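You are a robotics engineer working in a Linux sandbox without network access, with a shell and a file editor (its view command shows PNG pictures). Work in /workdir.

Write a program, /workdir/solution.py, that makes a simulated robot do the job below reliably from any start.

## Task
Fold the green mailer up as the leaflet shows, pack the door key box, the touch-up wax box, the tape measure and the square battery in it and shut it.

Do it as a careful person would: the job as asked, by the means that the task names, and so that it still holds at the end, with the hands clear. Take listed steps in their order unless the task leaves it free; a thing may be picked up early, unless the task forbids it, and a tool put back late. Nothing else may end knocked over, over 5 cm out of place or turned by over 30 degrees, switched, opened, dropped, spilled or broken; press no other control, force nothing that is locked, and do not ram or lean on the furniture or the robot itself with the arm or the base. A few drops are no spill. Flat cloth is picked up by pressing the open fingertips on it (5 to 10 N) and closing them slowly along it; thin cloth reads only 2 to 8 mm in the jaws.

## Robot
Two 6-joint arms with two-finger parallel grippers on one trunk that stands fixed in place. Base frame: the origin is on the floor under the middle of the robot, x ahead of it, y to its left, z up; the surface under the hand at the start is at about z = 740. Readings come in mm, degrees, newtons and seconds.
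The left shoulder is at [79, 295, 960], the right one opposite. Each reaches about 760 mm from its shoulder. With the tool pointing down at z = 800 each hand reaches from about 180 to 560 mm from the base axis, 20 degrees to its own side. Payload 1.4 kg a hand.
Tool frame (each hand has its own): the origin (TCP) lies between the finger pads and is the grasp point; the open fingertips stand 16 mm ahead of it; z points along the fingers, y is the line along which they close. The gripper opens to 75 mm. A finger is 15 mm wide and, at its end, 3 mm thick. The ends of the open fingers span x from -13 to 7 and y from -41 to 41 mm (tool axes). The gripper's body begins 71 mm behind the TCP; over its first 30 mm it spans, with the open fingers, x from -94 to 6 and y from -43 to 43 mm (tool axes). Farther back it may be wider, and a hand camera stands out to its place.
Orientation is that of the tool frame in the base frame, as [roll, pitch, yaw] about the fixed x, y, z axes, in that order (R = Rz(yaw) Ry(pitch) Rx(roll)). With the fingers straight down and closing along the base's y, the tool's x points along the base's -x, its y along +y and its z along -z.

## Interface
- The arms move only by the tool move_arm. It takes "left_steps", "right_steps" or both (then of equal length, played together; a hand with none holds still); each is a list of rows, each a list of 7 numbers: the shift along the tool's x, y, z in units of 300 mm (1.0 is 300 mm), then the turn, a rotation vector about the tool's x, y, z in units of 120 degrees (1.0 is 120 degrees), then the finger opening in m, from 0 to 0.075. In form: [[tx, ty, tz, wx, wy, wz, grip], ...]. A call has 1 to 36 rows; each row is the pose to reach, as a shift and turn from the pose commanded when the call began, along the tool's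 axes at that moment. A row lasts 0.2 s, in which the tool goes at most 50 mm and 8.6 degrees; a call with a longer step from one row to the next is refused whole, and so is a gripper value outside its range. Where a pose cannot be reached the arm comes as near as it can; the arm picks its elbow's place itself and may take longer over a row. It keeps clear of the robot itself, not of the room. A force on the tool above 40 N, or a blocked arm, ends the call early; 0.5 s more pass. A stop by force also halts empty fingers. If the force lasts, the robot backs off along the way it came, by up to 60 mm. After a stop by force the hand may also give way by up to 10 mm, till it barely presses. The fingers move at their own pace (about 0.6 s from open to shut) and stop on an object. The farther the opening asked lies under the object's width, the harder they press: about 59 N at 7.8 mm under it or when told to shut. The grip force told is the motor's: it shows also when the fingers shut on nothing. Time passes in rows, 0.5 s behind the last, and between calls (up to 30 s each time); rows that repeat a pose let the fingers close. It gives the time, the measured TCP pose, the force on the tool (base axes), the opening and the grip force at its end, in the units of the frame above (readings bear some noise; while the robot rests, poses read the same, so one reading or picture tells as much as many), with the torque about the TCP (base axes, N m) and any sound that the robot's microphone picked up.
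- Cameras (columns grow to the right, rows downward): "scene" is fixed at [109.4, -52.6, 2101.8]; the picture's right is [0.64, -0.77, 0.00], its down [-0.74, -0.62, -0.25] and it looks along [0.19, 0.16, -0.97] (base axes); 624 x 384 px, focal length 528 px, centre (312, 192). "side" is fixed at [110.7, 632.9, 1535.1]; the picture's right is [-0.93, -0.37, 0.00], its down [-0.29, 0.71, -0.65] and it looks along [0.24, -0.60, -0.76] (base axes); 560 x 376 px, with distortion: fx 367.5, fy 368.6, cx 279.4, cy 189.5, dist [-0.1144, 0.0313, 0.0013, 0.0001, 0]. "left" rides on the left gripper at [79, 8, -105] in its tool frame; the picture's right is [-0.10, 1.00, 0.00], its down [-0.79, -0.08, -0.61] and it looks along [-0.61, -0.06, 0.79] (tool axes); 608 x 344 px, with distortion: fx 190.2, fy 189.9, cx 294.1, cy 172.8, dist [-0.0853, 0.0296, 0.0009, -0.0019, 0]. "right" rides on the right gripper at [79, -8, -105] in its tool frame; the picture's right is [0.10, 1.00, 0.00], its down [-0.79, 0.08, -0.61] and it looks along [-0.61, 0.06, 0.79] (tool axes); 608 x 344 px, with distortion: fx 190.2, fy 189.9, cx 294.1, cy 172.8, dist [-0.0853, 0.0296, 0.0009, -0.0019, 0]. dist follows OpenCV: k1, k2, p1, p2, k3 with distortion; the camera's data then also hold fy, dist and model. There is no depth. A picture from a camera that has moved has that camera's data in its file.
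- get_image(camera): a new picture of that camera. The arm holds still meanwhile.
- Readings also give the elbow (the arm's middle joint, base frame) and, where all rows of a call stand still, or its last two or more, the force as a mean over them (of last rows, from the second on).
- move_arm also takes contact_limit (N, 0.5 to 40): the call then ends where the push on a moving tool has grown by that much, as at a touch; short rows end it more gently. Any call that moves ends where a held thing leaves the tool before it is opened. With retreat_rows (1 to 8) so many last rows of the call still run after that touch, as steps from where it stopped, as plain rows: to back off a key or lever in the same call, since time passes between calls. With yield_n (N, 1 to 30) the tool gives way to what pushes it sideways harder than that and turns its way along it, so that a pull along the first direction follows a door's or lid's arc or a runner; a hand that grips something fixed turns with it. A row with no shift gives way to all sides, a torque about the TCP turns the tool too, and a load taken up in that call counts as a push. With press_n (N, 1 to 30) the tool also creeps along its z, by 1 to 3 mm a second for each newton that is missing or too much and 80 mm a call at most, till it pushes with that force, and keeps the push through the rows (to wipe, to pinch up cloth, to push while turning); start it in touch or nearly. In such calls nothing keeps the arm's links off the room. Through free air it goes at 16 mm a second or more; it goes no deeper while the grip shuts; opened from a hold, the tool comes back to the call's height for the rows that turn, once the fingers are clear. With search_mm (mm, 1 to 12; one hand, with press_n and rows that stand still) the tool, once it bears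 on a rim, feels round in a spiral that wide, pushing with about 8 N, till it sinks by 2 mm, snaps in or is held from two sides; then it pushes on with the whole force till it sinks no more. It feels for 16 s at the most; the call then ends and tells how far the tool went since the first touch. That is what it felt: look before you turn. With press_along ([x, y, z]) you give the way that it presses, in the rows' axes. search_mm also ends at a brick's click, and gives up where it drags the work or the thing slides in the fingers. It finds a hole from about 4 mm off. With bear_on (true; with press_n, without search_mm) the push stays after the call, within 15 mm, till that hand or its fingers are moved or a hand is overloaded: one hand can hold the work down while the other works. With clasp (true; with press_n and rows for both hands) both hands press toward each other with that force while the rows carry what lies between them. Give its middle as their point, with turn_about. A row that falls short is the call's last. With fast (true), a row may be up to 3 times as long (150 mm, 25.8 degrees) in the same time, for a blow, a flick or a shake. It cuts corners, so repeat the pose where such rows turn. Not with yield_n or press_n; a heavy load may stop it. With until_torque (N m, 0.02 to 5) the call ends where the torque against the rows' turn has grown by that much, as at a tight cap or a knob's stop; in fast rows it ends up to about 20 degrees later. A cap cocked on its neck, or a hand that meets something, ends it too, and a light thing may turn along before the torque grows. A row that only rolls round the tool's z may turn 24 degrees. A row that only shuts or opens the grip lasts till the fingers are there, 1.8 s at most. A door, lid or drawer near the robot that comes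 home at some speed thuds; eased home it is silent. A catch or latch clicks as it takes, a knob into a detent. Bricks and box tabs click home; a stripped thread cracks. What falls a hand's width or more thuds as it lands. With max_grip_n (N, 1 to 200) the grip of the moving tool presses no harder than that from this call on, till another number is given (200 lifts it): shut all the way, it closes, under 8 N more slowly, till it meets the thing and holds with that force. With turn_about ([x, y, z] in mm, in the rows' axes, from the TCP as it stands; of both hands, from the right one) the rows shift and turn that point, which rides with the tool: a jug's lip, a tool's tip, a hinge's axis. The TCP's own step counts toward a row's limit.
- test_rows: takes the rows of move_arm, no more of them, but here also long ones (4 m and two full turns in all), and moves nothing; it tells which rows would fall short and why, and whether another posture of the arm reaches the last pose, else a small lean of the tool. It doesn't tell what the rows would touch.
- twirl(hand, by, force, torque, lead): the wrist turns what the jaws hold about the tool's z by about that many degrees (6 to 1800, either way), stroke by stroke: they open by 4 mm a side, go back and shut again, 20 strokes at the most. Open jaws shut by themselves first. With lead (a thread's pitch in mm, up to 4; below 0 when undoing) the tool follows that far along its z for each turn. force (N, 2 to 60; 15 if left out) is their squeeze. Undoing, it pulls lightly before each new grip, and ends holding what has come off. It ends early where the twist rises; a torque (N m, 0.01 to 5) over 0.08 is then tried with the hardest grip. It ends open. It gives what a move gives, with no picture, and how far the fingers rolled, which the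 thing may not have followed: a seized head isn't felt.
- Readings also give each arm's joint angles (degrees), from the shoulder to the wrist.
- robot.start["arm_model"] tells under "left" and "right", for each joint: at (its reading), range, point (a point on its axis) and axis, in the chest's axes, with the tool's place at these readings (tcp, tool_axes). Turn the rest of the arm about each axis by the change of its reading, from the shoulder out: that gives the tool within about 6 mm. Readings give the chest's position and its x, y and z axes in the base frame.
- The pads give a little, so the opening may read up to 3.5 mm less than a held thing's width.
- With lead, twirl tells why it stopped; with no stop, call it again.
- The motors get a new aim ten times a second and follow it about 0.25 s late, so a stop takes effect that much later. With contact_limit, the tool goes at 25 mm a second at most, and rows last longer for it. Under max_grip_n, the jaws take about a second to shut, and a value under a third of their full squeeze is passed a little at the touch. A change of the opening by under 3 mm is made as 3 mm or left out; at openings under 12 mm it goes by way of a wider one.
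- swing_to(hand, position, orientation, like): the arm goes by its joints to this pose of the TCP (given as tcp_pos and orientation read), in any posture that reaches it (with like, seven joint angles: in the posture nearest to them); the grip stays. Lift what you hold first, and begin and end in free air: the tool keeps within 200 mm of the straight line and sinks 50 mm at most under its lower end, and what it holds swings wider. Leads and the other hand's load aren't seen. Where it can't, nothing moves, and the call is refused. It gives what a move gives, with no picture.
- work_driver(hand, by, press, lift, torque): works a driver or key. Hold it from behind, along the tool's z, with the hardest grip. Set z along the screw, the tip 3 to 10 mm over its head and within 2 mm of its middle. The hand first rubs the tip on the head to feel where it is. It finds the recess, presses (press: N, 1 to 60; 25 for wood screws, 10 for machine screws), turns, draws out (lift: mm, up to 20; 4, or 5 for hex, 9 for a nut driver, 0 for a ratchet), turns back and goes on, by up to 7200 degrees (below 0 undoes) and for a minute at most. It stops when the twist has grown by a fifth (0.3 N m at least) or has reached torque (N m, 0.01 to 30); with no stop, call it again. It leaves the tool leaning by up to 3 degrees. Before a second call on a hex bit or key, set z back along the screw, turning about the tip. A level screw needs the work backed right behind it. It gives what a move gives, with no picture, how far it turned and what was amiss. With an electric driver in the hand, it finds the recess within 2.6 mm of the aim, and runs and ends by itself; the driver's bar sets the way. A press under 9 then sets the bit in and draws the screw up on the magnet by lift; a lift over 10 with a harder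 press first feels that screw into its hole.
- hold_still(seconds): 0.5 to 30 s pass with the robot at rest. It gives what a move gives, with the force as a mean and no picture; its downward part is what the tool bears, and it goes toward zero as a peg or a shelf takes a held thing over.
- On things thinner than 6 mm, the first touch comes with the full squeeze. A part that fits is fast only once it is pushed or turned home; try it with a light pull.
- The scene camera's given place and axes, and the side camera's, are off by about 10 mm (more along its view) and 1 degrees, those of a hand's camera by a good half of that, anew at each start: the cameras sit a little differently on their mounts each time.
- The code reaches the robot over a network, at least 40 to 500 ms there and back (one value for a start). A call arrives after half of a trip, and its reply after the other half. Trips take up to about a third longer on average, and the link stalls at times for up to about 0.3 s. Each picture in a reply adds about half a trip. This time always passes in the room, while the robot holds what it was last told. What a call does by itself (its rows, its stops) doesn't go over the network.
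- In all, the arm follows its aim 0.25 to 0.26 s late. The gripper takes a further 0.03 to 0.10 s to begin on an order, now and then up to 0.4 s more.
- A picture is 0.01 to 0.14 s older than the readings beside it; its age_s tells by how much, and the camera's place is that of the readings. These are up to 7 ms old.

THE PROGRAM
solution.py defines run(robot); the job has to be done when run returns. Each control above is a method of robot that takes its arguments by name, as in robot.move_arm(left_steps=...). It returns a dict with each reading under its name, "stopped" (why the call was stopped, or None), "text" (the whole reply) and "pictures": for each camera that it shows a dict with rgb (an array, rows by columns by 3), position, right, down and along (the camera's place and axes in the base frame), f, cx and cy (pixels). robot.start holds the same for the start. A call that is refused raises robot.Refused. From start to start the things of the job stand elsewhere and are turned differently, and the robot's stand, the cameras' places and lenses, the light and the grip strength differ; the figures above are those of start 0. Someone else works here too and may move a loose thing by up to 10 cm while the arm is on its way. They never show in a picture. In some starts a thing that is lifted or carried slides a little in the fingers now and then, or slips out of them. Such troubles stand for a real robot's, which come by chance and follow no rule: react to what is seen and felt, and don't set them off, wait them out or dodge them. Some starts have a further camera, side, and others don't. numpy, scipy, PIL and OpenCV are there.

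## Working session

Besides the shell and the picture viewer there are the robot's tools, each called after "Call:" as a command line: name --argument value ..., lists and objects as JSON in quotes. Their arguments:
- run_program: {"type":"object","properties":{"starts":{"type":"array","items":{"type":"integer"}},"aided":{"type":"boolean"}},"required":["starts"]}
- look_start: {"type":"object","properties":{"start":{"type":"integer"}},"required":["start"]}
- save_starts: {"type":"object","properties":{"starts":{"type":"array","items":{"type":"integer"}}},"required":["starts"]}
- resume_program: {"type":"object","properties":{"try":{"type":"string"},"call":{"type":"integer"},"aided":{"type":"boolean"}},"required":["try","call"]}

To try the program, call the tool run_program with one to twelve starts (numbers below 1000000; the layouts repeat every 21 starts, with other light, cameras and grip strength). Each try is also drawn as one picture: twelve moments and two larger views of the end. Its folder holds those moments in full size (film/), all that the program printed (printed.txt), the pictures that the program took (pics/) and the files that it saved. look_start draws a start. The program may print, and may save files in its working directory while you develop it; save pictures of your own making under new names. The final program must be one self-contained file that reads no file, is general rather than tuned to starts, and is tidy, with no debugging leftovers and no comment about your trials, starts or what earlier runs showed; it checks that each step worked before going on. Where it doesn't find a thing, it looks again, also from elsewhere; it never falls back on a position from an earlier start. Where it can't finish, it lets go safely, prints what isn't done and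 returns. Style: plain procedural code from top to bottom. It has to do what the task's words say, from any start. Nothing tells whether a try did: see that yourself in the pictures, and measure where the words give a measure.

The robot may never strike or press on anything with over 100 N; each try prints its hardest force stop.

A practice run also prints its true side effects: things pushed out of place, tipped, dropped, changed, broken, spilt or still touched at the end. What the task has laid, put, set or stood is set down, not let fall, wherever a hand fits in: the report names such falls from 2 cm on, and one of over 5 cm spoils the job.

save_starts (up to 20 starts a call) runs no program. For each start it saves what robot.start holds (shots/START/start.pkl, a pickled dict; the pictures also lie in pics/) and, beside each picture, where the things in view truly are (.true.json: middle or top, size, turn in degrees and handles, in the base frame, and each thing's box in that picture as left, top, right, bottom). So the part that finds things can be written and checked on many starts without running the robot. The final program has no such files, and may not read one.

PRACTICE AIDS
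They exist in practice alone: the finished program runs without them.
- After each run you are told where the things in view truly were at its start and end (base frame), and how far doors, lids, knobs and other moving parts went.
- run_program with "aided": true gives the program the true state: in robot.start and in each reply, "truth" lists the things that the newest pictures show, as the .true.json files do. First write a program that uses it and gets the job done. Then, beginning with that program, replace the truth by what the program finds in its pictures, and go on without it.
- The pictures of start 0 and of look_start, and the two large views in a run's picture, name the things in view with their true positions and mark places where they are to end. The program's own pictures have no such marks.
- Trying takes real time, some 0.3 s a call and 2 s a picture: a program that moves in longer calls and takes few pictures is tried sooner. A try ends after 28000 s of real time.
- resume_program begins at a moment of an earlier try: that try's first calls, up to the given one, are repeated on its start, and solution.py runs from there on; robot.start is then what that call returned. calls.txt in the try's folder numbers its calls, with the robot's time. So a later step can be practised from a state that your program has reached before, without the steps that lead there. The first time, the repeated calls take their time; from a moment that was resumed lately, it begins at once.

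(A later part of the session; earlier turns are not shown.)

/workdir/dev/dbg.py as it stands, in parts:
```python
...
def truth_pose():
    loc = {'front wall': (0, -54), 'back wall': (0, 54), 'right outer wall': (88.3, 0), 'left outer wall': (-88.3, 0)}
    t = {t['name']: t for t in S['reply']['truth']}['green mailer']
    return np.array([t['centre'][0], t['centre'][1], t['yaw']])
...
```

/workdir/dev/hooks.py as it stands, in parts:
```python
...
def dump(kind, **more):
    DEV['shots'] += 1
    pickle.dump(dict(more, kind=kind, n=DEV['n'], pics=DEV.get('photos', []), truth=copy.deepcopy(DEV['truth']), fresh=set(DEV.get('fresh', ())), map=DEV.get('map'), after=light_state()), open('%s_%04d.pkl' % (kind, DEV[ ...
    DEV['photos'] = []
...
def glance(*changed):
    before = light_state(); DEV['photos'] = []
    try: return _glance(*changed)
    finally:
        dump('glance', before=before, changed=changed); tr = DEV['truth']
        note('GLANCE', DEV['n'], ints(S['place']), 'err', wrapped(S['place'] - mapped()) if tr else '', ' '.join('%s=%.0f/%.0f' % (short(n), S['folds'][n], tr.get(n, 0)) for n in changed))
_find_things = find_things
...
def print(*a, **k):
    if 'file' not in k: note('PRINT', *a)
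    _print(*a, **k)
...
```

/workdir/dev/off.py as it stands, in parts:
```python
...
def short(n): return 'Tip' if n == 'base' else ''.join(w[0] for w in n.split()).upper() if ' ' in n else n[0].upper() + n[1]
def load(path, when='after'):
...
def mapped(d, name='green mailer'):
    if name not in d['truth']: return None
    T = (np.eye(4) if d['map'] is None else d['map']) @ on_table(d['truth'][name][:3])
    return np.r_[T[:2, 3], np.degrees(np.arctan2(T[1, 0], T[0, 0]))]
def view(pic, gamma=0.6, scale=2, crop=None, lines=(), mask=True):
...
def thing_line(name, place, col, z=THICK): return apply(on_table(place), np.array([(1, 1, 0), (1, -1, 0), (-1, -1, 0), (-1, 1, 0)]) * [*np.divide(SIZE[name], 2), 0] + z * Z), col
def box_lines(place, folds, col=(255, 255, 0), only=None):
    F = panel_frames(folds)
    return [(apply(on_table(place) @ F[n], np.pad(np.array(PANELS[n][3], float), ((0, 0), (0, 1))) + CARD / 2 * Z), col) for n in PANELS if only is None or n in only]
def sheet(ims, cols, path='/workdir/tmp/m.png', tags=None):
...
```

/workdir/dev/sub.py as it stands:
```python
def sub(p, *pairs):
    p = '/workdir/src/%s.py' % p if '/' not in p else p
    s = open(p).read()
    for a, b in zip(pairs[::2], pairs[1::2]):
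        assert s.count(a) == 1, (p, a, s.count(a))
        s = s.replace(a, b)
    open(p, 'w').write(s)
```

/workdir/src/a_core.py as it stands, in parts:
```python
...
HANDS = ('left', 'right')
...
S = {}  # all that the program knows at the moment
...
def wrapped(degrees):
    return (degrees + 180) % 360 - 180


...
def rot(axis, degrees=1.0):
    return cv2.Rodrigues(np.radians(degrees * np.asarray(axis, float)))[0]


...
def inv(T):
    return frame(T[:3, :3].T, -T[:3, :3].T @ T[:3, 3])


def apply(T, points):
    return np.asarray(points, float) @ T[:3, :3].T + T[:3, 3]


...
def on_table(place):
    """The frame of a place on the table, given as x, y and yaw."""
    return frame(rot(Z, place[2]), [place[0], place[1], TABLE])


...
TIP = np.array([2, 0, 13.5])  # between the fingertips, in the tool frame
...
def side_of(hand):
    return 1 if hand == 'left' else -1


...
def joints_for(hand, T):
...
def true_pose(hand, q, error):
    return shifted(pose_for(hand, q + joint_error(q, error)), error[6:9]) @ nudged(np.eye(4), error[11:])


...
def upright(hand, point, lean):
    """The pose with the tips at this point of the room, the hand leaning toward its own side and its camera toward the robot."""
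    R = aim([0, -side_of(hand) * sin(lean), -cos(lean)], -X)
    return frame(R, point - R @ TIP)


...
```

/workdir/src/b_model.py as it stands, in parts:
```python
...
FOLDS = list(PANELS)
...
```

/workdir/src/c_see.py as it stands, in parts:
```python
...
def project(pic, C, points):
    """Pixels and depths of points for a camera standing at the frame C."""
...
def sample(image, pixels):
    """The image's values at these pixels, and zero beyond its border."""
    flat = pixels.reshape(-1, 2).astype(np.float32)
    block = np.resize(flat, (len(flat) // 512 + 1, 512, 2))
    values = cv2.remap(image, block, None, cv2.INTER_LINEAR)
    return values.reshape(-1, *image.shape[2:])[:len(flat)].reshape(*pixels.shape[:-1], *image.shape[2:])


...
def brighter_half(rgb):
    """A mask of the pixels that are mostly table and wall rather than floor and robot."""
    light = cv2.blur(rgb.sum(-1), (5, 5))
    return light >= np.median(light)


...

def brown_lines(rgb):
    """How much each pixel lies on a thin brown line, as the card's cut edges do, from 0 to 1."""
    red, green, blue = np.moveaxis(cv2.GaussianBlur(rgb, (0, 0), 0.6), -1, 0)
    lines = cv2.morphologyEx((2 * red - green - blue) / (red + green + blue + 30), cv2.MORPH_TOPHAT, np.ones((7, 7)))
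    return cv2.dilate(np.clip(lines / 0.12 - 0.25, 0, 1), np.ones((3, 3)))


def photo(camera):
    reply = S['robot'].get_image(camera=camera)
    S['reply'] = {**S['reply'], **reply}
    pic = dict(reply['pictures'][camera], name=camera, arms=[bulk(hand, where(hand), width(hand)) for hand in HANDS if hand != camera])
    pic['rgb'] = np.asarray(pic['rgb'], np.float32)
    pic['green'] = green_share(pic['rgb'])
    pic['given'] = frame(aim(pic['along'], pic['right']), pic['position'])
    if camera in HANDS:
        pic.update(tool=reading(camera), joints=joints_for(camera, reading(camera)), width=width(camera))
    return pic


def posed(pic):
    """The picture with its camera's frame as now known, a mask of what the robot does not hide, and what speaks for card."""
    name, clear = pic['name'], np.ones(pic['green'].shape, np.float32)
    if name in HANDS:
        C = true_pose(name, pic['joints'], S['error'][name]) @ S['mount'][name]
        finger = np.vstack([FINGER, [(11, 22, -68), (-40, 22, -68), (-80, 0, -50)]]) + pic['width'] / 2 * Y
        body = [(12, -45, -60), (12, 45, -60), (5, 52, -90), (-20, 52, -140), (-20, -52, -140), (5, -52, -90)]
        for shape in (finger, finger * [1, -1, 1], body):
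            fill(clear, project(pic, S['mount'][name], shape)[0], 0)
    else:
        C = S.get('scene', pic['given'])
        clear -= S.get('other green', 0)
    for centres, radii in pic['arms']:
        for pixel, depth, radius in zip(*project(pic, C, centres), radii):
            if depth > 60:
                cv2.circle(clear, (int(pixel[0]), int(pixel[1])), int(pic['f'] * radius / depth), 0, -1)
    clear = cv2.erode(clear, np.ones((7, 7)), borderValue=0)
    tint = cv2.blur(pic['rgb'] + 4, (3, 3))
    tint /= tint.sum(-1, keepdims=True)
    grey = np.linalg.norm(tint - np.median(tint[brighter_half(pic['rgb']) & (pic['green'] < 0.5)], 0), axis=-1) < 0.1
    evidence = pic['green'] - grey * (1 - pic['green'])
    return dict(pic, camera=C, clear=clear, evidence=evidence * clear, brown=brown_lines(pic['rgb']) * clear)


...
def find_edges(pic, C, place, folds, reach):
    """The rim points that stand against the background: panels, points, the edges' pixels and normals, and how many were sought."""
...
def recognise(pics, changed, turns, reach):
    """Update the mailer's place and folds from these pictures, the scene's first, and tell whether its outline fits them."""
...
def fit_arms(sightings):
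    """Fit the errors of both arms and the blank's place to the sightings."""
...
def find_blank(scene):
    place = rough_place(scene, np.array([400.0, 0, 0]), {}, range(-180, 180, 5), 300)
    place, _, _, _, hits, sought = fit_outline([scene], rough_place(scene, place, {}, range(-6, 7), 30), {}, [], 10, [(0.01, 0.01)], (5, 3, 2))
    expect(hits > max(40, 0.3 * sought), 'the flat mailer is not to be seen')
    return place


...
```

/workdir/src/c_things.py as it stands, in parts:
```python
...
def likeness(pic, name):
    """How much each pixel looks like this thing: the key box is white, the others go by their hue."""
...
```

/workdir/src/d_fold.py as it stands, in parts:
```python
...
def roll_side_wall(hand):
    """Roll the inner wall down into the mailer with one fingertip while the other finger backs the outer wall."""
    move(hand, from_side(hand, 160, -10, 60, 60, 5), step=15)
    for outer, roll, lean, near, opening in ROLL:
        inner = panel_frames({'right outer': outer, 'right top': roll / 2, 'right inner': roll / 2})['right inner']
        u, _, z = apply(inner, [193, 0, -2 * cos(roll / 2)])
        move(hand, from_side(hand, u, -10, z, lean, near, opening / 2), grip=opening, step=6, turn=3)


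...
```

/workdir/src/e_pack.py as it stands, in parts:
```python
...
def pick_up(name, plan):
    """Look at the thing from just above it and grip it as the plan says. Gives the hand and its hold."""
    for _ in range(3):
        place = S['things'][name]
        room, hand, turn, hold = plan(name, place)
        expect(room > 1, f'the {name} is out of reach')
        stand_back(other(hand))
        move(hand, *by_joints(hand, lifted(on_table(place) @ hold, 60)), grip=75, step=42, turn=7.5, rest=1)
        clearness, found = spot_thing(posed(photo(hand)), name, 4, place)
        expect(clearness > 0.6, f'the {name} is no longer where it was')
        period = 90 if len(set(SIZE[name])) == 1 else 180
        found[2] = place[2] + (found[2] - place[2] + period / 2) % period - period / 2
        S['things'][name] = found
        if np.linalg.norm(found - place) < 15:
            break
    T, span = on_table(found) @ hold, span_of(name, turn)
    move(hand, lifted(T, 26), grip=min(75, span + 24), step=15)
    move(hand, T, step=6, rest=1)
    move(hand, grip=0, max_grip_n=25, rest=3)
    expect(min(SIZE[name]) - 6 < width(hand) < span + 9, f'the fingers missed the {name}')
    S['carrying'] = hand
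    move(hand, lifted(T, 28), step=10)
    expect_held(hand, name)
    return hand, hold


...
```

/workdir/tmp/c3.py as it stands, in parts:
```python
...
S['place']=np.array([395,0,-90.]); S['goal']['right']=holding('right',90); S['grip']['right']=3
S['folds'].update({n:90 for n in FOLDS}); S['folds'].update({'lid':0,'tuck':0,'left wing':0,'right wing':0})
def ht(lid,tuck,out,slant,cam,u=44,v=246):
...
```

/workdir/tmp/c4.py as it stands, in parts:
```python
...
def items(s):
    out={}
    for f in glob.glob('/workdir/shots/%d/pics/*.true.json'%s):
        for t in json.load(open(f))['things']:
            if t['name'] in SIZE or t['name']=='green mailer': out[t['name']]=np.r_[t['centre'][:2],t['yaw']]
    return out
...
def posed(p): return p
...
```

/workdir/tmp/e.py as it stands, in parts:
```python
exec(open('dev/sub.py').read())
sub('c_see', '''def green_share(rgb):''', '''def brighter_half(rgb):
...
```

```bash
cd /workdir; ls runs/053_start17/*.pkl | tail -12; cat > tmp/v9.py <<'E'
exec(open('/workdir/dev/off.py').read())
d=load('/workdir/runs/053_start17/spot_0350.pkl'); p=posed(d['pics'][-1]); n='door key box'
like=np.clip(4*likeness(p,n),0,1)
ims=[view(p,scale=1,lines=[thing_line(n,mapped(d,n),(255,0,0))]),like]
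for f in ('survey_0436','survey_0463'):
    d=load('/workdir/runs/053_start19/%s.pkl'%f)
    for p in d['pics']:
        p=posed(p); sc=4 if p['name']=='scene' else 2
        ims.append(view(p,scale=sc,crop=(on_table(S['place'])[:3,3]+[30,0,70],608,420),lines=box_lines(S['place'],S['folds'])))
sheet(ims,2)
E
python3 tmp/v9.py
```

```text
runs/053_start17/survey_0238.pkl
runs/053_start17/survey_0251.pkl
runs/053_start17/survey_0292.pkl
runs/053_start17/survey_0301.pkl
runs/053_start17/survey_0311.pkl
runs/053_start17/survey_0341.pkl
runs/053_start17/survey_0348.pkl
runs/053_start17/survey_0356.pkl
runs/053_start17/survey_0364.pkl
runs/053_start17/survey_0372.pkl
runs/053_start17/survey_0380.pkl
runs/053_start17/survey_0388.pkl
```

View /workdir/tmp/m.png

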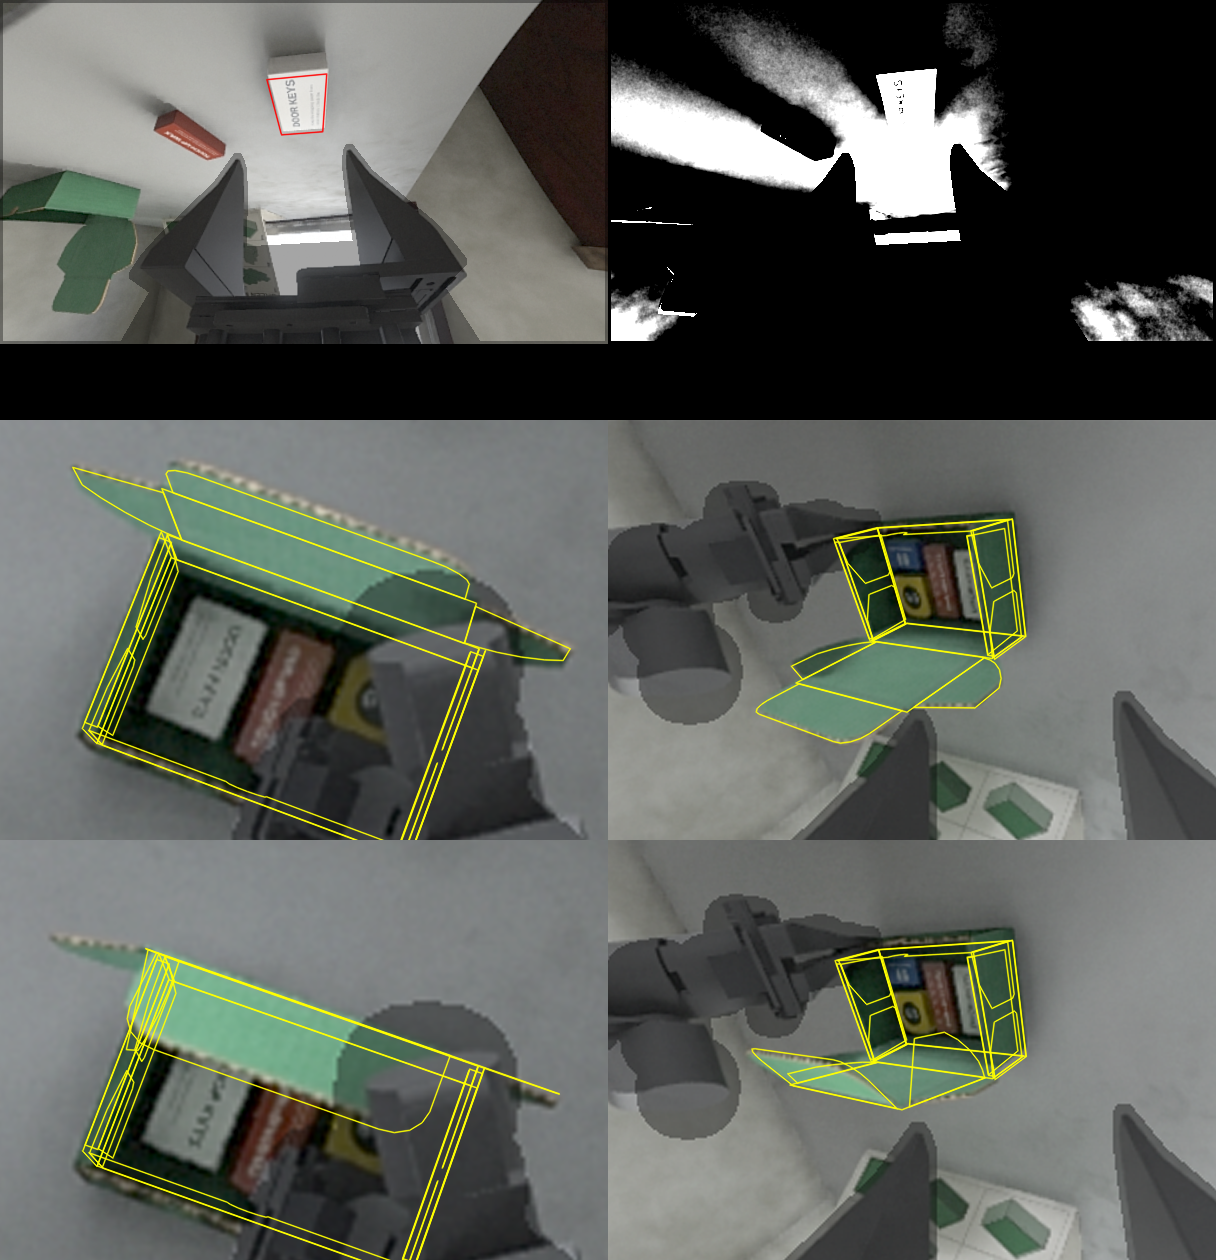

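```bash
cd /workdir; cat > tmp/v9.py <<'E'
exec(open('/workdir/dev/off.py').read())
ims=[]
for f in ('survey_0463',):
    d=load('/workdir/runs/053_start19/%s.pkl'%f)
    tf=dict(S['folds']); tf.update({'left wing':9,'lid':6}); tp=mapped(d)
    for p in d['pics']:
        p=posed(p); sc=4 if p['name']=='scene' else 2
        cr=(on_table(S['place'])[:3,3]+[30,0,70],608,480)
        ims.append(view(p,scale=sc,crop=cr,lines=box_lines(tp,tf,only=['front','base','left wing','lid','tuck','left outer'])))
        q=dict(p,rgb=np.repeat((p['evidence'][...,None]+1)*127,3,2))
        im=view(q,gamma=1,scale=sc,lines=[],mask=False)
        _,pts,found,nor,_=find_edges(p,p['camera'],tp,tf,5)
        for x in found: cv2.circle(im,tuple(np.round((x+0.5)*sc-0.5).astype(int).tolist()),2,(255,0,0),-1)
        x, y = ((project(p, p['camera'], cr[0])[0] + 0.5) * sc).astype(int)
        ims.append(np.pad(im, ((2000, 2000), (2000, 2000), (0, 0)))[2000 + y - 240:2000 + y + 240, 2000 + x - 304:2000 + x + 304])
        if p['name']=='scene':
            for v in range(-70,-35,2):
                px=project(p,p['camera'],apply(on_table(tp),[-50,v,58]))[0]; print(v,sample(p['rgb'],px[None])[0],sample(p['green'],px[None]))
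sheet(ims,2)
E
python3 tmp/v9.py; for d in runs/053_* runs/050_*; do echo $d $(grep -E "^SURVEY" $d/log.txt | tail -22 | sed -E 's/.*err \[ *([-0-9.]+) .*/\1/' | tr '\n' ' '); done
```

```text
-70 [44.2 47.5 48.8] [0.]
-68 [43.2 46.8 46.5] [0.1]
-66 [42.7 45.4 45.1] [0.1]
-64 [42.2 45.1 44.4] [0.1]
-62 [40.7 44.6 42.8] [0.1]
-60 [31.3 36.2 33.4] [0.2]
-58 [15.6 20.4 15.4] [0.6]
-56 [12.7 15.7  9.6] [0.6]
-54 [21.8 22.2 15.2] [0.2]
-52 [24.6 24.8 17.5] [0.2]
-50 [6.  8.2 2.2] [0.7]
-48 [3.1 7.2 3.2] [1.]
-46 [3.  6.9 4. ] [0.8]
-44 [3.2 7.3 3.3] [1.]
-42 [2.3 6.3 3. ] [1.]
-40 [2.5 6.5 3.4] [0.9]
-38 [2.  6.2 3.3] [0.9]
-36 [1.  5.6 2.7] [1.]
runs/053_start14 1. -1. -1.3 -1.4 -2.8 -1.3 -1.5 -1. -0.8 -0.2 -0.9 0. -0.7 -1.2 -1. 0.3 -1.5 0. -0.5 -2. -1.4 -5.
runs/053_start17 0.3 0.3 0.3 0. -0.8 0.3 -0.2 4.5 4.7 2.1 1.5 1.6 2. 2.7 5.7 0.8 2.7 2.2 2.5 3. 2.8 3.6
runs/053_start18 0.5 4.7 1.6 1.1 4.7 2. 3.2 1.9 3.1 1.9 1.7 1.9 1.6 2.3 3.4 2.7 3.9 2.1 2.5 2.7 2.3 -0.2
runs/053_start19 0.2 7.4 6.4 7.1 -0.2 0.1 0. -0.2 0.8 -0.1 0.1 4.9 6.1 9.8 9.7 7.1 -0.1 9.5 8.2 -0.8 0.3 1.9
runs/053_start5 0.7 0.9 0.9 1.1 0.1 0.4 -0.2 0. 0. -0.3 -1.3 0.1 -1.2 -0.6 -0.1 0.4 -1.9 -1.9 -1.6 -1.5
runs/053_start7 0.3 3.3 1.5 -0.3 2.2 1.1 2.4 1.5 1.5 0.8 0.6 0.8 -0.6 0.3 0.3 0.5 0.3 -0.5 -1.5 -1.7 0.4 -0.1
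runs/050_start0 1.3 -0.4 -2. -1.5 12.9 -2.3 -1.2 -1.6 -1.4 -1.4 -0.8 -1.4 -0.7 -1.2 0.1 -0.9 0.6 -2.7 -0.3 -0.9 -3.8 -3.6
runs/050_start10 1. 0.9 -1.3 -1.5 0.1 -0.2 -0.2 -0.3 -1.1 -0.5 -0.7 -0.8 -0.3 -1.2 0.2 0.4 0.7 -1.3 -1.3 -1.3 -3.2 -1.6
runs/050_start13 -2.7 -3.6 -3.4 -2.4 -4.1 -4. -3.3 -3.1 -2.9 -3.1 -1.1 -4.5 -1.8 -3.2 -1.3 -2.4 -2.4 -3.7 -1.8 -1. -5.5 -5.1
runs/050_start14 0.3 0.4 0.3 0.4 0.4 -0.2 0.7 0.7 1.4 -1.1 0.6 -0.5 -1.6 -0.9 -1.4 -0.1 0.1 2.1 19.1 0.6
runs/050_start16 1.7 12.1 0.9 -3.2 -0.7 0.6 1. 0.3 0.5 0.8 -0.4 0.7 -0.4 0.7 -0.6 -0.9 -0.9 -1. -1. -1. -1.8 -2.3
runs/050_start2 -0.5 -0.1 -0.3 -1.3 -1.2 -1.6 0.9 -1.7 0.1 -1.6 -0.6 -1.1 -0.5 -1.2 0.3 -0.1 1.1 0.2 -0.1 1. -1.2 -1.2
runs/050_start20 2.8 5.1 2.4 2.6 2.3 2.2 2.4 2. 2.4 2.8 2.1 1.1 0.8 1.5 3.9 2.3 2. 2.1 2.4 2.3 1.8 0.7
runs/050_start3 1.9 1.6 0.7 1.8 1.7 1.7 2.8 2.9 3.7 2.4 2.1 2.4 2.6 2.4 2.3 -0.3 0.1 -0. 1. 0.8 -0.2 -3.4
runs/050_start5 0.8 0.9 1.1 1. -0. 0.6 0.9 -0.1 0.6 0.2 0.5 -2.2 -0.3 -0.3 -0.2 -0.5 0.5 -1.1 -0.4 -0.2 22.9 0.8
runs/050_start6 1.7 2. -1.2 0.8 0.4 -0. 0.2 0.2 -0.1 0.5 0.4 0.6 0.5 0.5 0.8 -0.2 -0.4 0.5 0.1 -0.1 -0.8 -0.5
runs/050_start7 0.9 1. 1.1 0.8 0.8 0.1 0.2 -0.4 0.6 -0. -1.9 -1. -1.6 -1.1 -0.1 -0.8 0.6 -0.1 2.1 0.2 -0.1
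runs/050_start9 0.2 1.1 1.4 -0.8 0.8 1.1 0.7 0.9 0.4 1.3 0.7 1. 0.4 1.2 -0.1 -0.9 -1.2 -1.2 1.3 1.4 -2.1 -3.3
```

View /workdir/tmp/m.png

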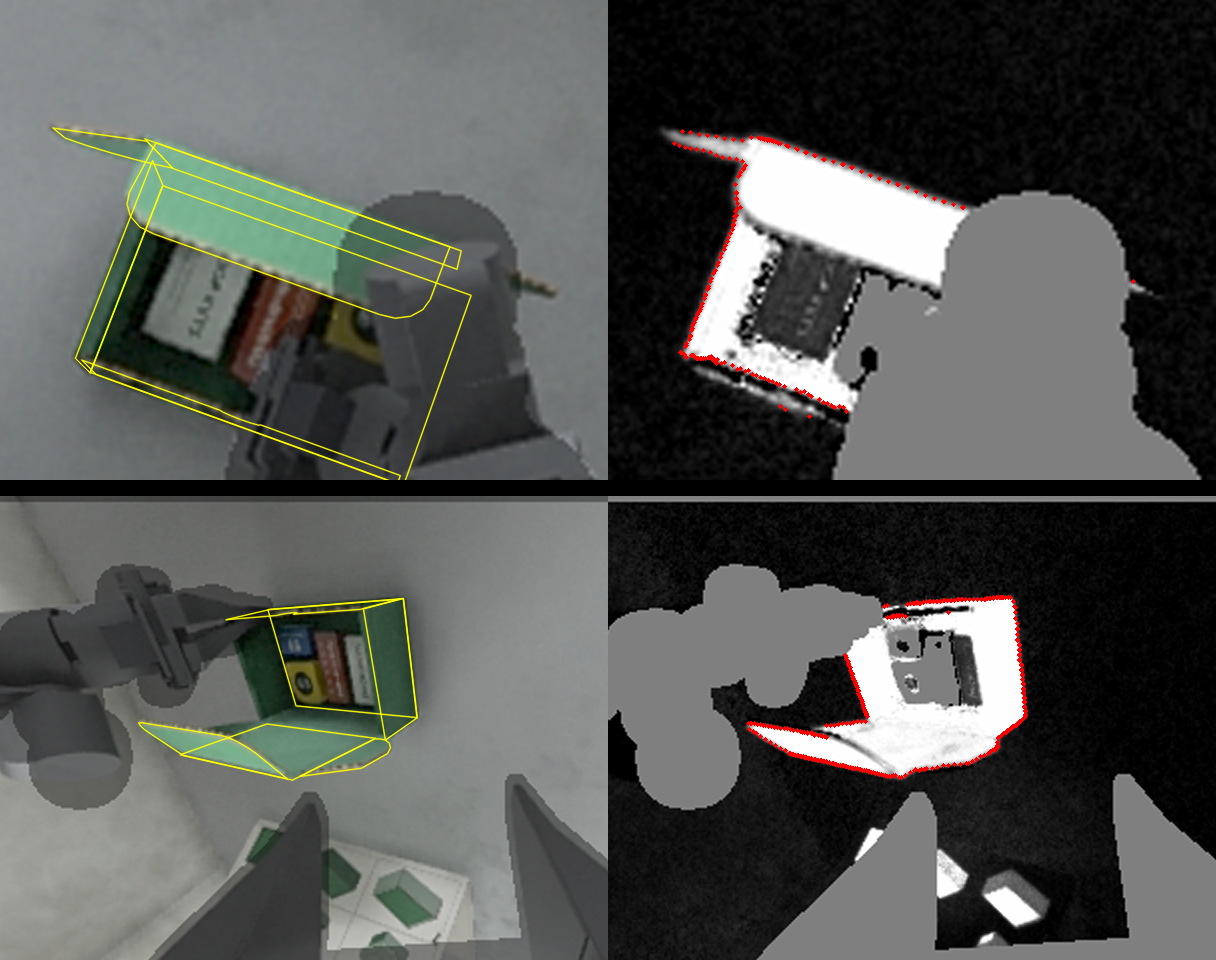

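```bash
cd /workdir; cat tmp/s1.py | head -40; ls runs/05[03]_*/survey_*.pkl runs/049_*/survey_*.pkl | wc -l; ls runs/05[03]_*/glance_*.pkl | wc -l; grep -E "^SURVEY|^GLANCE" runs/050_start{0,14,16,5}/log.txt | awk '{s=$0; sub(/.*err \[ */,"",s); split(s,a," "); if (a[1]>8 || a[1]<-8) print}' | cut -c1-230
```

```text
# re-run surveys offline
exec(open('/workdir/dev/off.py').read())
for pat in sys.argv[1:]:
  for f in sorted(glob.glob('runs/'+pat)):
    d=load(f,'before'); pics=list(map(posed,d['pics'][:3 if not S['holder'] else 2])); t0=time.time()
    pass
    d['changed']=(('base',) if d['changed'][:2]==('back','front') else ())+d['changed']; ok=recognise(pics,d['changed'],range(-24,25,4),130); tr=d['truth']
    print(f[5:].replace('survey_',''),ok,wrapped(S['place']-mapped(d)) if tr else S['place'],' '.join('%s=%.0f%s'%(short(n),S['folds'][n],'/%.0f'%tr[n] if n in d['fresh'] else '') for n in FOLDS if n in d['changed'] or n in('front','back','lid') and S['folds']['front']),'%.1f'%(time.time()-t0))
884
30
runs/050_start0/log.txt:SURVEY 353 (415,-2,-91) err [12.9  1.9  0.5] Fr=88/90 Ba=101/89 Li=-10/-1 RFE=90/90 LFE=91/90 RBE=90/90 LBE=91 RO=90/90 LO=95 RT=90/81 LT=89 RI=90/98 LI=90 cpu 1.5
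runs/050_start14/log.txt:SURVEY 350 (418,9,-85) err [19.1  0.5  0. ] Fr=82/89 Ba=96/80 Li=-15/-1 RFE=101/89 LFE=95/99 RBE=91 LBE=96/88 RO=52 RT=105 RI=89 cpu 1.3
runs/050_start16/log.txt:SURVEY 303 (411,8,-87) err [12.1  0.6  0.6] Fr=81/89 Ba=101/88 Li=-11/-1 RFE=96/90 LFE=101/99 RBE=91 LBE=99/91 RO=119 RT=90 RI=90/103 cpu 1.4
runs/050_start5/log.txt:SURVEY 379 (422,-7,-85) err [ 22.9 -16.7  -0.9] Fr=84/89 Ba=98/81 Li=-14/-1 RFE=96/90 LFE=96/98 RBE=95 LBE=97/88 RO=78 RT=89 RI=90 cpu 1.4
```

```bash
cd /workdir; cat > tmp/s3.py <<'E'
# regression over stored surveys: python3 tmp/s3.py OUT PATCHFILE pattern... 
import os; os.environ['OMP_NUM_THREADS']=os.environ['OPENBLAS_NUM_THREADS']='1'
exec(open('/workdir/dev/off.py').read()); cv2.setNumThreads(1)
if sys.argv[2]!='-': exec(open(sys.argv[2]).read())
def one(f):
    d=load(f,'before'); n=3 if (not S['holder'] and not S['carrying']) or 'glance' in f else 2
    if not d['truth']: return None
    pics=list(map(posed,d['pics'][:n])); ok=recognise(pics,d['changed'],range(-24,25,4),130); tr=d['truth']
    return f,ok,wrapped(S['place']-mapped(d)),{n:(S['folds'][n],tr[n]) for n in FOLDS if n in d['fresh'] and (n in d['changed'] or n=='lid')}, S['folds']['right outer']>80, S['folds']['back']>0, bool(S['holder'])
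fs=[f for pat in sys.argv[3:] for f in sorted(glob.glob('runs/'+pat))]
k=int(os.environ.get('EVERY',1)); fs=fs[::k]
from multiprocessing import Pool
with Pool(2) as p: R=[r for r in p.map(one,fs,4) if r]
pickle.dump(R,open('tmp/%s.pkl'%sys.argv[1],'wb'))
for tag,sel in (('flat',[r for r in R if not r[5]]),('walls',[r for r in R if r[5] and not r[4]]),('box',[r for r in R if r[4]])):
    if not sel: continue
    E=np.array([r[2] for r in sel]); print(tag,len(sel),'fail',sum(not r[1] for r in sel),'mean',E.mean(0),'rms',np.sqrt((E**2).mean(0)),'>4:',(np.abs(E[:,:2]).max(1)>4).sum(),'>7:',(np.abs(E[:,:2]).max(1)>7).sum())
for r in R:
    bad={short(n):'%.0f/%.0f'%v for n,v in r[3].items() if abs(v[0]-v[1])>(25 if n.endswith(('ear','top','inner')) else 13)}
    if bad or not r[1] or np.abs(r[2][:2]).max()>7: print(r[0][5:].replace('survey_','').replace('.pkl',''),r[1],r[2],bad)
E
time python3 tmp/s3.py base - '053_*/survey_0[2-5]*' '053_*/glance*' '050_start[05]/survey_0[2-5]*' '050_start1[346]/survey_0[2-5]*'
```

```text
flat 2 fail 0 mean [ 0.1 -0.5 -0.4] rms [0.3 0.6 0.4] >4: 0 >7: 0
walls 72 fail 0 mean [1.1 0.  0. ] rms [3.9 2.3 0.5] >4: 6 >7: 2
box 176 fail 1 mean [0.7 0.2 0. ] rms [3.4 1.8 0.7] >4: 27 >7: 11
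053_start14/0514 True [-1.4  0.5 -0.4] {'Tu': '129/45'}
053_start19/0335 True [ 7.4 -1.4  0. ] {}
053_start19/0354 True [ 7.1 -0.8 -0.4] {}
053_start19/0455 True [ 9.8 -0.4  1.1] {}
053_start19/0463 True [ 9.7 -0.1  0.2] {}
053_start19/0470 True [ 7.1 -1.3 -0.8] {}
053_start19/0487 True [9.5 0.3 0.5] {}
053_start19/0494 True [8.2 2.4 0.3] {}
053_start19/0563 True [ 1.9 -1.6 -0.3] {'Li': '53/75'}
053_start19/glance_0499 True [7.5 2.3 0. ] {}
050_start0/0353 True [12.9  1.9  0.5] {}
050_start5/0379 True [ 22.9 -16.7  -0.9] {'Ba': '98/81'}
050_start5/0426 False [17.8 16.3  4.1] {'RI': '90/57'}
050_start14/0350 True [19.1  0.5  0. ] {'Ba': '96/80', 'Li': '-15/-1'}
050_start16/0303 True [12.1  0.6  0.6] {}
real	2m13.496s
user	4m18.533s
sys	0m3.110s
```

```bash
cd /workdir; cat > tmp/p1.py <<'E'
_gs=green_share
def green_share(rgb):
    return cv2.morphologyEx(_gs(rgb), cv2.MORPH_CLOSE, np.ones((5,5)))
E
cat > tmp/p2.py <<'E'
_gs=green_share
def green_share(rgb):
    g=_gs(rgb)
    red, green, blue = np.moveaxis(cv2.GaussianBlur(rgb, (0, 0), 0.6), -1, 0)
    lines = cv2.morphologyEx((2 * red - green - blue) / (red + green + blue + 30), cv2.MORPH_TOPHAT, np.ones((7, 7)))
    b=np.clip(lines / 0.12 - 0.25, 0, 1)
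    return cv2.morphologyEx(np.maximum(g, np.minimum(b, cv2.dilate(g,np.ones((5,5))))), cv2.MORPH_CLOSE, np.ones((3,3)))
E
for p in p1 p2; do python3 tmp/s3.py $p tmp/$p.py '053_*/survey_0[2-5]*' '053_*/glance*' '050_start[05]/survey_0[2-5]*' '050_start1[346]/survey_0[2-5]*'; done
```

```text
flat 2 fail 0 mean [ 0.2 -0.5 -0.4] rms [0.3 0.5 0.4] >4: 0 >7: 0
walls 72 fail 0 mean [0.9 0.2 0. ] rms [1.7 1.2 0.4] >4: 4 >7: 0
box 176 fail 1 mean [ 0.4  0.2 -0. ] rms [2.3 1.7 0.7] >4: 7 >7: 2
053_start14/0514 True [-1.2  0.2 -0.2] {'Tu': '129/45'}
053_start19/0487 True [7.1 0.7 0. ] {}
053_start19/0563 True [ 2.4 -1.4 -0.3] {'Li': '53/75'}
050_start5/0426 False [17.8 16.3  4.1] {'RI': '90/57'}
flat 2 fail 0 mean [ 0.1 -0.5 -0.4] rms [0.2 0.6 0.4] >4: 0 >7: 0
walls 72 fail 0 mean [0.2 0.3 0. ] rms [0.9 1.2 0.4] >4: 0 >7: 0
box 176 fail 1 mean [ 0.1  0.2 -0.1] rms [1.9 1.7 0.6] >4: 3 >7: 1
053_start14/0514 True [-2.5  0.2 -0.2] {'Tu': '129/45'}
053_start19/0563 True [ 2.4 -1.5 -0.3] {'Li': '53/75'}
050_start5/0426 False [17.8 16.3  4.1] {'RI': '90/57'}
```

```bash
cd /workdir; cat > tmp/k1.py <<'E'
# recalibrate offline with old/new green and compare
import os; os.environ['OMP_NUM_THREADS']=os.environ['OPENBLAS_NUM_THREADS']='1'
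exec(open('/workdir/dev/off.py').read()); cv2.setNumThreads(1)
old=green_share; exec(open('tmp/p2.py').read()); new=green_share
def cal(f,g):
    globals()['green_share']=g
    d=load(f); pics=d['pics']; S['error']=dict.fromkeys(HANDS,np.zeros(17)); S.pop('scene'); S.pop('other green')
    S['place']=find_blank(posed(pics[0])); sightings=[]; fit=[]
    for hand in HANDS:
        P=[p for p in pics if p['name']==hand][:7]
        for some in (P[:2],P[2:]):
            sightings+=[s for s in map(sight_blank,some) if s]; fit_arms(sightings)
    res=[]
    for pic,C,w in sightings:
        seen=on_table(S['place'])@C; rk=true_pose(pic['name'],pic['joints'],S['error'][pic['name']])@S['mount'][pic['name']]
        res.append(np.r_[rk[:3,3]-seen[:3,3]])
    B=inv(on_table(S['place']))
    tips=[apply(B@true_pose(h,joints_for(h,upright(h,[395,40*side_of(h),760],30)),S['error'][h]),TIP) for h in HANDS]
    return len(sightings),np.sqrt((np.array(res)**2).mean()),np.array(tips),S['place']
def one(f):
    a,b=cal(f,old),cal(f,new); R=rot(Z,a[3][2])
    return '%s n %d %d rms %.2f %.2f dtip %s %s dplace %s'%(f[5:17],a[0],b[0],a[1],b[1],R@(b[2]-a[2])[0],R@(b[2]-a[2])[1],b[3]-a[3])
from multiprocessing import Pool
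with Pool(2) as p:
    for r in p.imap(one,sorted(glob.glob('runs/053_*/cal_*')+glob.glob('runs/050_start1*/cal_*'))): print(r)
E
python3 tmp/k1.py; python3 - <<'E'
import pickle
for t in 'base','p2':
    print(t,[(r[0][-8:-4],{k:round(v[0]) for k,v in r[3].items()}) for r in pickle.load(open('/workdir/tmp/%s.pkl'%t,'rb')) if 'start19/survey_04[56]' [:18] in r[0] and r[0][-8:-4] in ('0455','0463')])
E
```

```text
050_start10/ n 14 14 rms 1.19 1.24 dtip [-0.   0.   0.1] [-0.  -0.1  0.1] dplace [0. 0. 0.]
050_start13/ n 14 14 rms 1.04 1.09 dtip [-0.1  0.1  0.1] [-0.  -0.1  0.1] dplace [ 0.2 -0.1 -0. ]
050_start14/ n 14 14 rms 1.31 1.30 dtip [-0.1  0.   0.1] [ 0.  -0.1  0. ] dplace [ 0.3 -0.1 -0. ]
050_start16/ n 14 14 rms 1.25 1.29 dtip [-0.1  0.1  0. ] [-0.1 -0.   0.1] dplace [ 0.2 -0.   0. ]
053_start14/ n 14 14 rms 1.29 1.30 dtip [-0.1  0.   0.1] [ 0. -0. -0.] dplace [ 0.3 -0.  -0. ]
053_start17/ n 14 14 rms 1.23 1.14 dtip [-0.1 -0.1 -0. ] [-0.2  0.1  0. ] dplace [0.6 0.1 0. ]
053_start18/ n 14 14 rms 1.08 1.14 dtip [-0.  -0.  -0.1] [0.  0.  0.1] dplace [ 0.2 -0.1 -0. ]
053_start19/ n 14 14 rms 1.70 1.74 dtip [-0.   0.   0.1] [-0.  -0.   0.1] dplace [0.1 0.1 0. ]
053_start5/c n 14 14 rms 1.36 1.40 dtip [-0.1  0.   0. ] [-0.1 -0.1  0.2] dplace [ 0.1 -0.  -0. ]
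053_start7/c n 14 14 rms 1.08 1.12 dtip [-0.  0.  0.] [-0.2 -0.   0.2] dplace [ 0.1 -0.1 -0. ]
base []
p2 []
```

```bash
cd /workdir; cat > tmp/e1.py <<'E'
exec(open('dev/sub.py').read())
s=open('src/c_see.py').read()
a=s.index('def green_share'); b=s.index('def photo')
s=s[:a]+'''def brown_lines(rgb):
    """How much each pixel lies on a thin brown line, as the card's cut edges do, from 0 to 1."""
    red, green, blue = np.moveaxis(cv2.GaussianBlur(rgb, (0, 0), 0.6), -1, 0)
    lines = cv2.morphologyEx((2 * red - green - blue) / (red + green + blue + 30), cv2.MORPH_TOPHAT, np.ones((7, 7)))
    return np.clip(lines / 0.12 - 0.25, 0, 1)


def green_share(rgb):
    """How much of each pixel is green card or its cut edge, from 0 to 1."""
    red, green, blue = np.moveaxis(rgb, -1, 0)
    hue = np.minimum(green - (red + blue) / 2, 1.3 * (green - red) + 0.04 * green) / (red + green + blue + 15)
    smooth = cv2.blur(hue, (5, 5))
    low = np.percentile(smooth[brighter_half(rgb)], 25)
    card = smooth[smooth > low + 0.06]
    high = np.median(card) if len(card) > 200 else low + 0.14
    faces = np.clip((hue - low) / (high - low), 0, 1).astype(np.float32)
    edges = np.minimum(brown_lines(rgb), cv2.dilate(faces, np.ones((5, 5))))
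    return cv2.morphologyEx(np.maximum(faces, edges), cv2.MORPH_CLOSE, np.ones((3, 3)))


'''+s[b:]
s=s.replace("brown=brown_lines(pic['rgb']) * clear)","brown=cv2.dilate(brown_lines(pic['rgb']), np.ones((3, 3))) * clear)")
open('src/c_see.py','w').write(s)
E
python3 tmp/e1.py; cat > tmp/s4.py <<'E'
# wing readings
import os,re; os.environ['OMP_NUM_THREADS']=os.environ['OPENBLAS_NUM_THREADS']='1'
exec(open('/workdir/dev/off.py').read()); cv2.setNumThreads(1)
def one(r):
    L=open(r+'/log.txt').read()
    if 'ATTEMPT folding the tuck' not in L: return ''
    ns=re.findall(r'^SURVEY (\d+)',L[L.index('ATTEMPT folding the left wing'):],re.M); out=r[5:]
    for n in ns:
        d=load(r+'/survey_%04d.pkl'%int(n),'before'); k=2 if S['holder'] else 3
        if S['holder'] and not d['changed']: continue
        ch=d['changed'] if S['holder'] else ('lid','tuck','left wing','right wing')
        recognise(list(map(posed,d['pics'][:k])),ch,range(-24,25,4),130)
        out+=' | '+' '.join('%s%.0f/%.0f'%(short(c)[0 if c!='lid' else 1],S['folds'][c],d['truth'].get(c,0)) for c in ch)
    return out
from multiprocessing import Pool
with Pool(2) as p:
    for r in p.imap(one,sorted(glob.glob('runs/053_*')+glob.glob('runs/050_*')+glob.glob('runs/049_*'))):
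        if r: print(r)
E
python3 tmp/s4.py
```

```text
049_start1 | i-2/-1 L95/90 | i-2/-1 T50/51 L94/90 R3/1 | i-2/-1 R91/89 | i-2/-1 T49/51 L94/90 R93/89 | i2/2 T57/59 L93/90 R92/89 | i92/90 T85/89 L95/90 R90/89
049_start12 | i4/2 L33/34 | i-1/-1 L92/98 | i-0/-1 T50/52 L104/98 R0/1 | i-1/-1 R84/91 | i-1/-1 T50/52 L102/98 R97/91 | i84/92 T90/88 L90/94 R95/91
049_start15 | i-3/-1 L96/93 | i-2/-1 T51/52 L95/93 R2/0 | i-2/-1 R90/93 | i-2/-1 T51/52 L96/93 R95/93 | i92/91 T85/88 L100/93 R90/93
049_start4 | i-3/-1 L95/90 | i-2/-1 T56/53 L93/90 R2/1 | i-3/-1 R90/89 | i-3/-1 T56/53 L94/90 R92/89 | i91/91 T86/89 L95/90 R90/89
049_start7 | i-2/-1 L98/95 | i-2/-1 T54/54 L98/95 R2/0 | i-3/-1 R91/90 | i-2/-1 T55/54 L97/95 R92/90 | i2/2 T58/59 L97/95 R93/90 | i2/2 T62/63 L96/95 R91/90 | i3/2 T62/63 L97/95 R90/90
049_start8 | i-2/-1 L90/91 | i-2/-1 T51/51 L96/91 R2/0 | i-2/-1 R100/96 | i-2/-1 T51/51 L96/91 R100/96 | i93/91 T84/89 L90/91 R60/96
050_start0 | i-2/-1 L91/92 | i-2/-1 T53/55 L96/92 R0/0 | i-3/-1 R93/93 | i-2/-1 T53/55 L95/92 R98/93 | i90/91 T86/88 L95/92 R90/93
050_start10 | i-1/-1 L98/92 | i-1/-1 T48/50 L97/92 R1/1 | i-1/-1 R90/94 | i-1/-1 T49/50 L97/92 R102/94 | i93/91 T84/88 L100/90 R90/94
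050_start13 | i-2/-1 L90/88 | i-2/-1 T50/51 L98/88 R4/1 | i-2/-1 R97/92 | i-2/-1 T50/51 L95/88 R97/92 | i91/92 T86/88 L90/89 R95/92
050_start16 | i-1/-1 L97/93 | i-1/-1 T50/53 L99/93 R1/1 | i-1/-1 R90/93 | i-0/-1 T51/53 L99/93 R96/93 | i89/91 T87/89 L100/93 R90/93
050_start2 | i-3/-1 L83/94 | i-2/-1 T51/53 L101/93 R-1/0 | i-2/-1 R89/97 | i-2/-1 T51/53 L97/93 R101/96 | i85/92 T91/88 L85/92 R89/89
050_start20 | i-3/-2 L90/96 | i-2/-2 T52/55 L102/96 R1/1 | i-2/-2 R99/94 | i-2/-2 T53/55 L101/96 R98/94 | i91/91 T86/88 L90/96 R100/94
050_start3 | i-2/-1 L96/93 | i-2/-1 T53/53 L98/93 R-0/0 | i-3/-1 R90/90 | i-2/-1 T54/53 L96/93 R93/90 | i90/91 T87/88 L100/93 R90/89
050_start6 | i-1/-1 L90/90 | i-1/-1 T52/54 L101/90 R-1/0 | i-2/-1 R101/96 | i-1/-1 T51/54 L98/90 R101/96 | i91/91 T85/89 L90/90 R105/96
050_start9 | i-3/-1 L90/93 | i-2/-1 T54/52 L98/93 R5/1 | i-3/-1 R99/94 | i-2/-1 T53/52 L96/93 R100/94 | i93/92 T84/88 L90/93 R100/94
053_start14 | i-3/-1 L91/88 | i-2/-1 T41/41 L92/88 R-1/0 | i-2/-1 R92/92 | i-3/-1 T128/41 L90/88 R101/92 | i-2/-1 T130/45 L90/88 R96/92 | i96/91 T90/88 L100/89 R95/92
053_start18 | i-2/-1 L96/94 | i-2/-1 T53/54 L95/94 R-0/-0 | i-3/-1 R91/89 | i-2/-1 T52/54 L95/94 R93/89 | i85/91 T91/88 L99/94 R90/89
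053_start19 | i6/5 L13/9 | i6/6 L13/9 | i6/5 T47/49 L11/9 R3/0 | i-3/-2 R89/87 | i-2/-0 T50/49 L9/9 R92/87 | i78/77 T93/100 L-18/-18 R89/89 | i72/70 T92/103 L-16/-14 R89/88 | i76/75 T90/101 L-16/-16 R90/88
053_start7 | i-2/-1 L98/95 | i-1/-1 T53/54 L98/95 R1/0 | i-3/-1 R91/91 | i-2/-1 T54/54 L97/95 R95/91 | i91/91 T86/88 L100/95 R90/91
```

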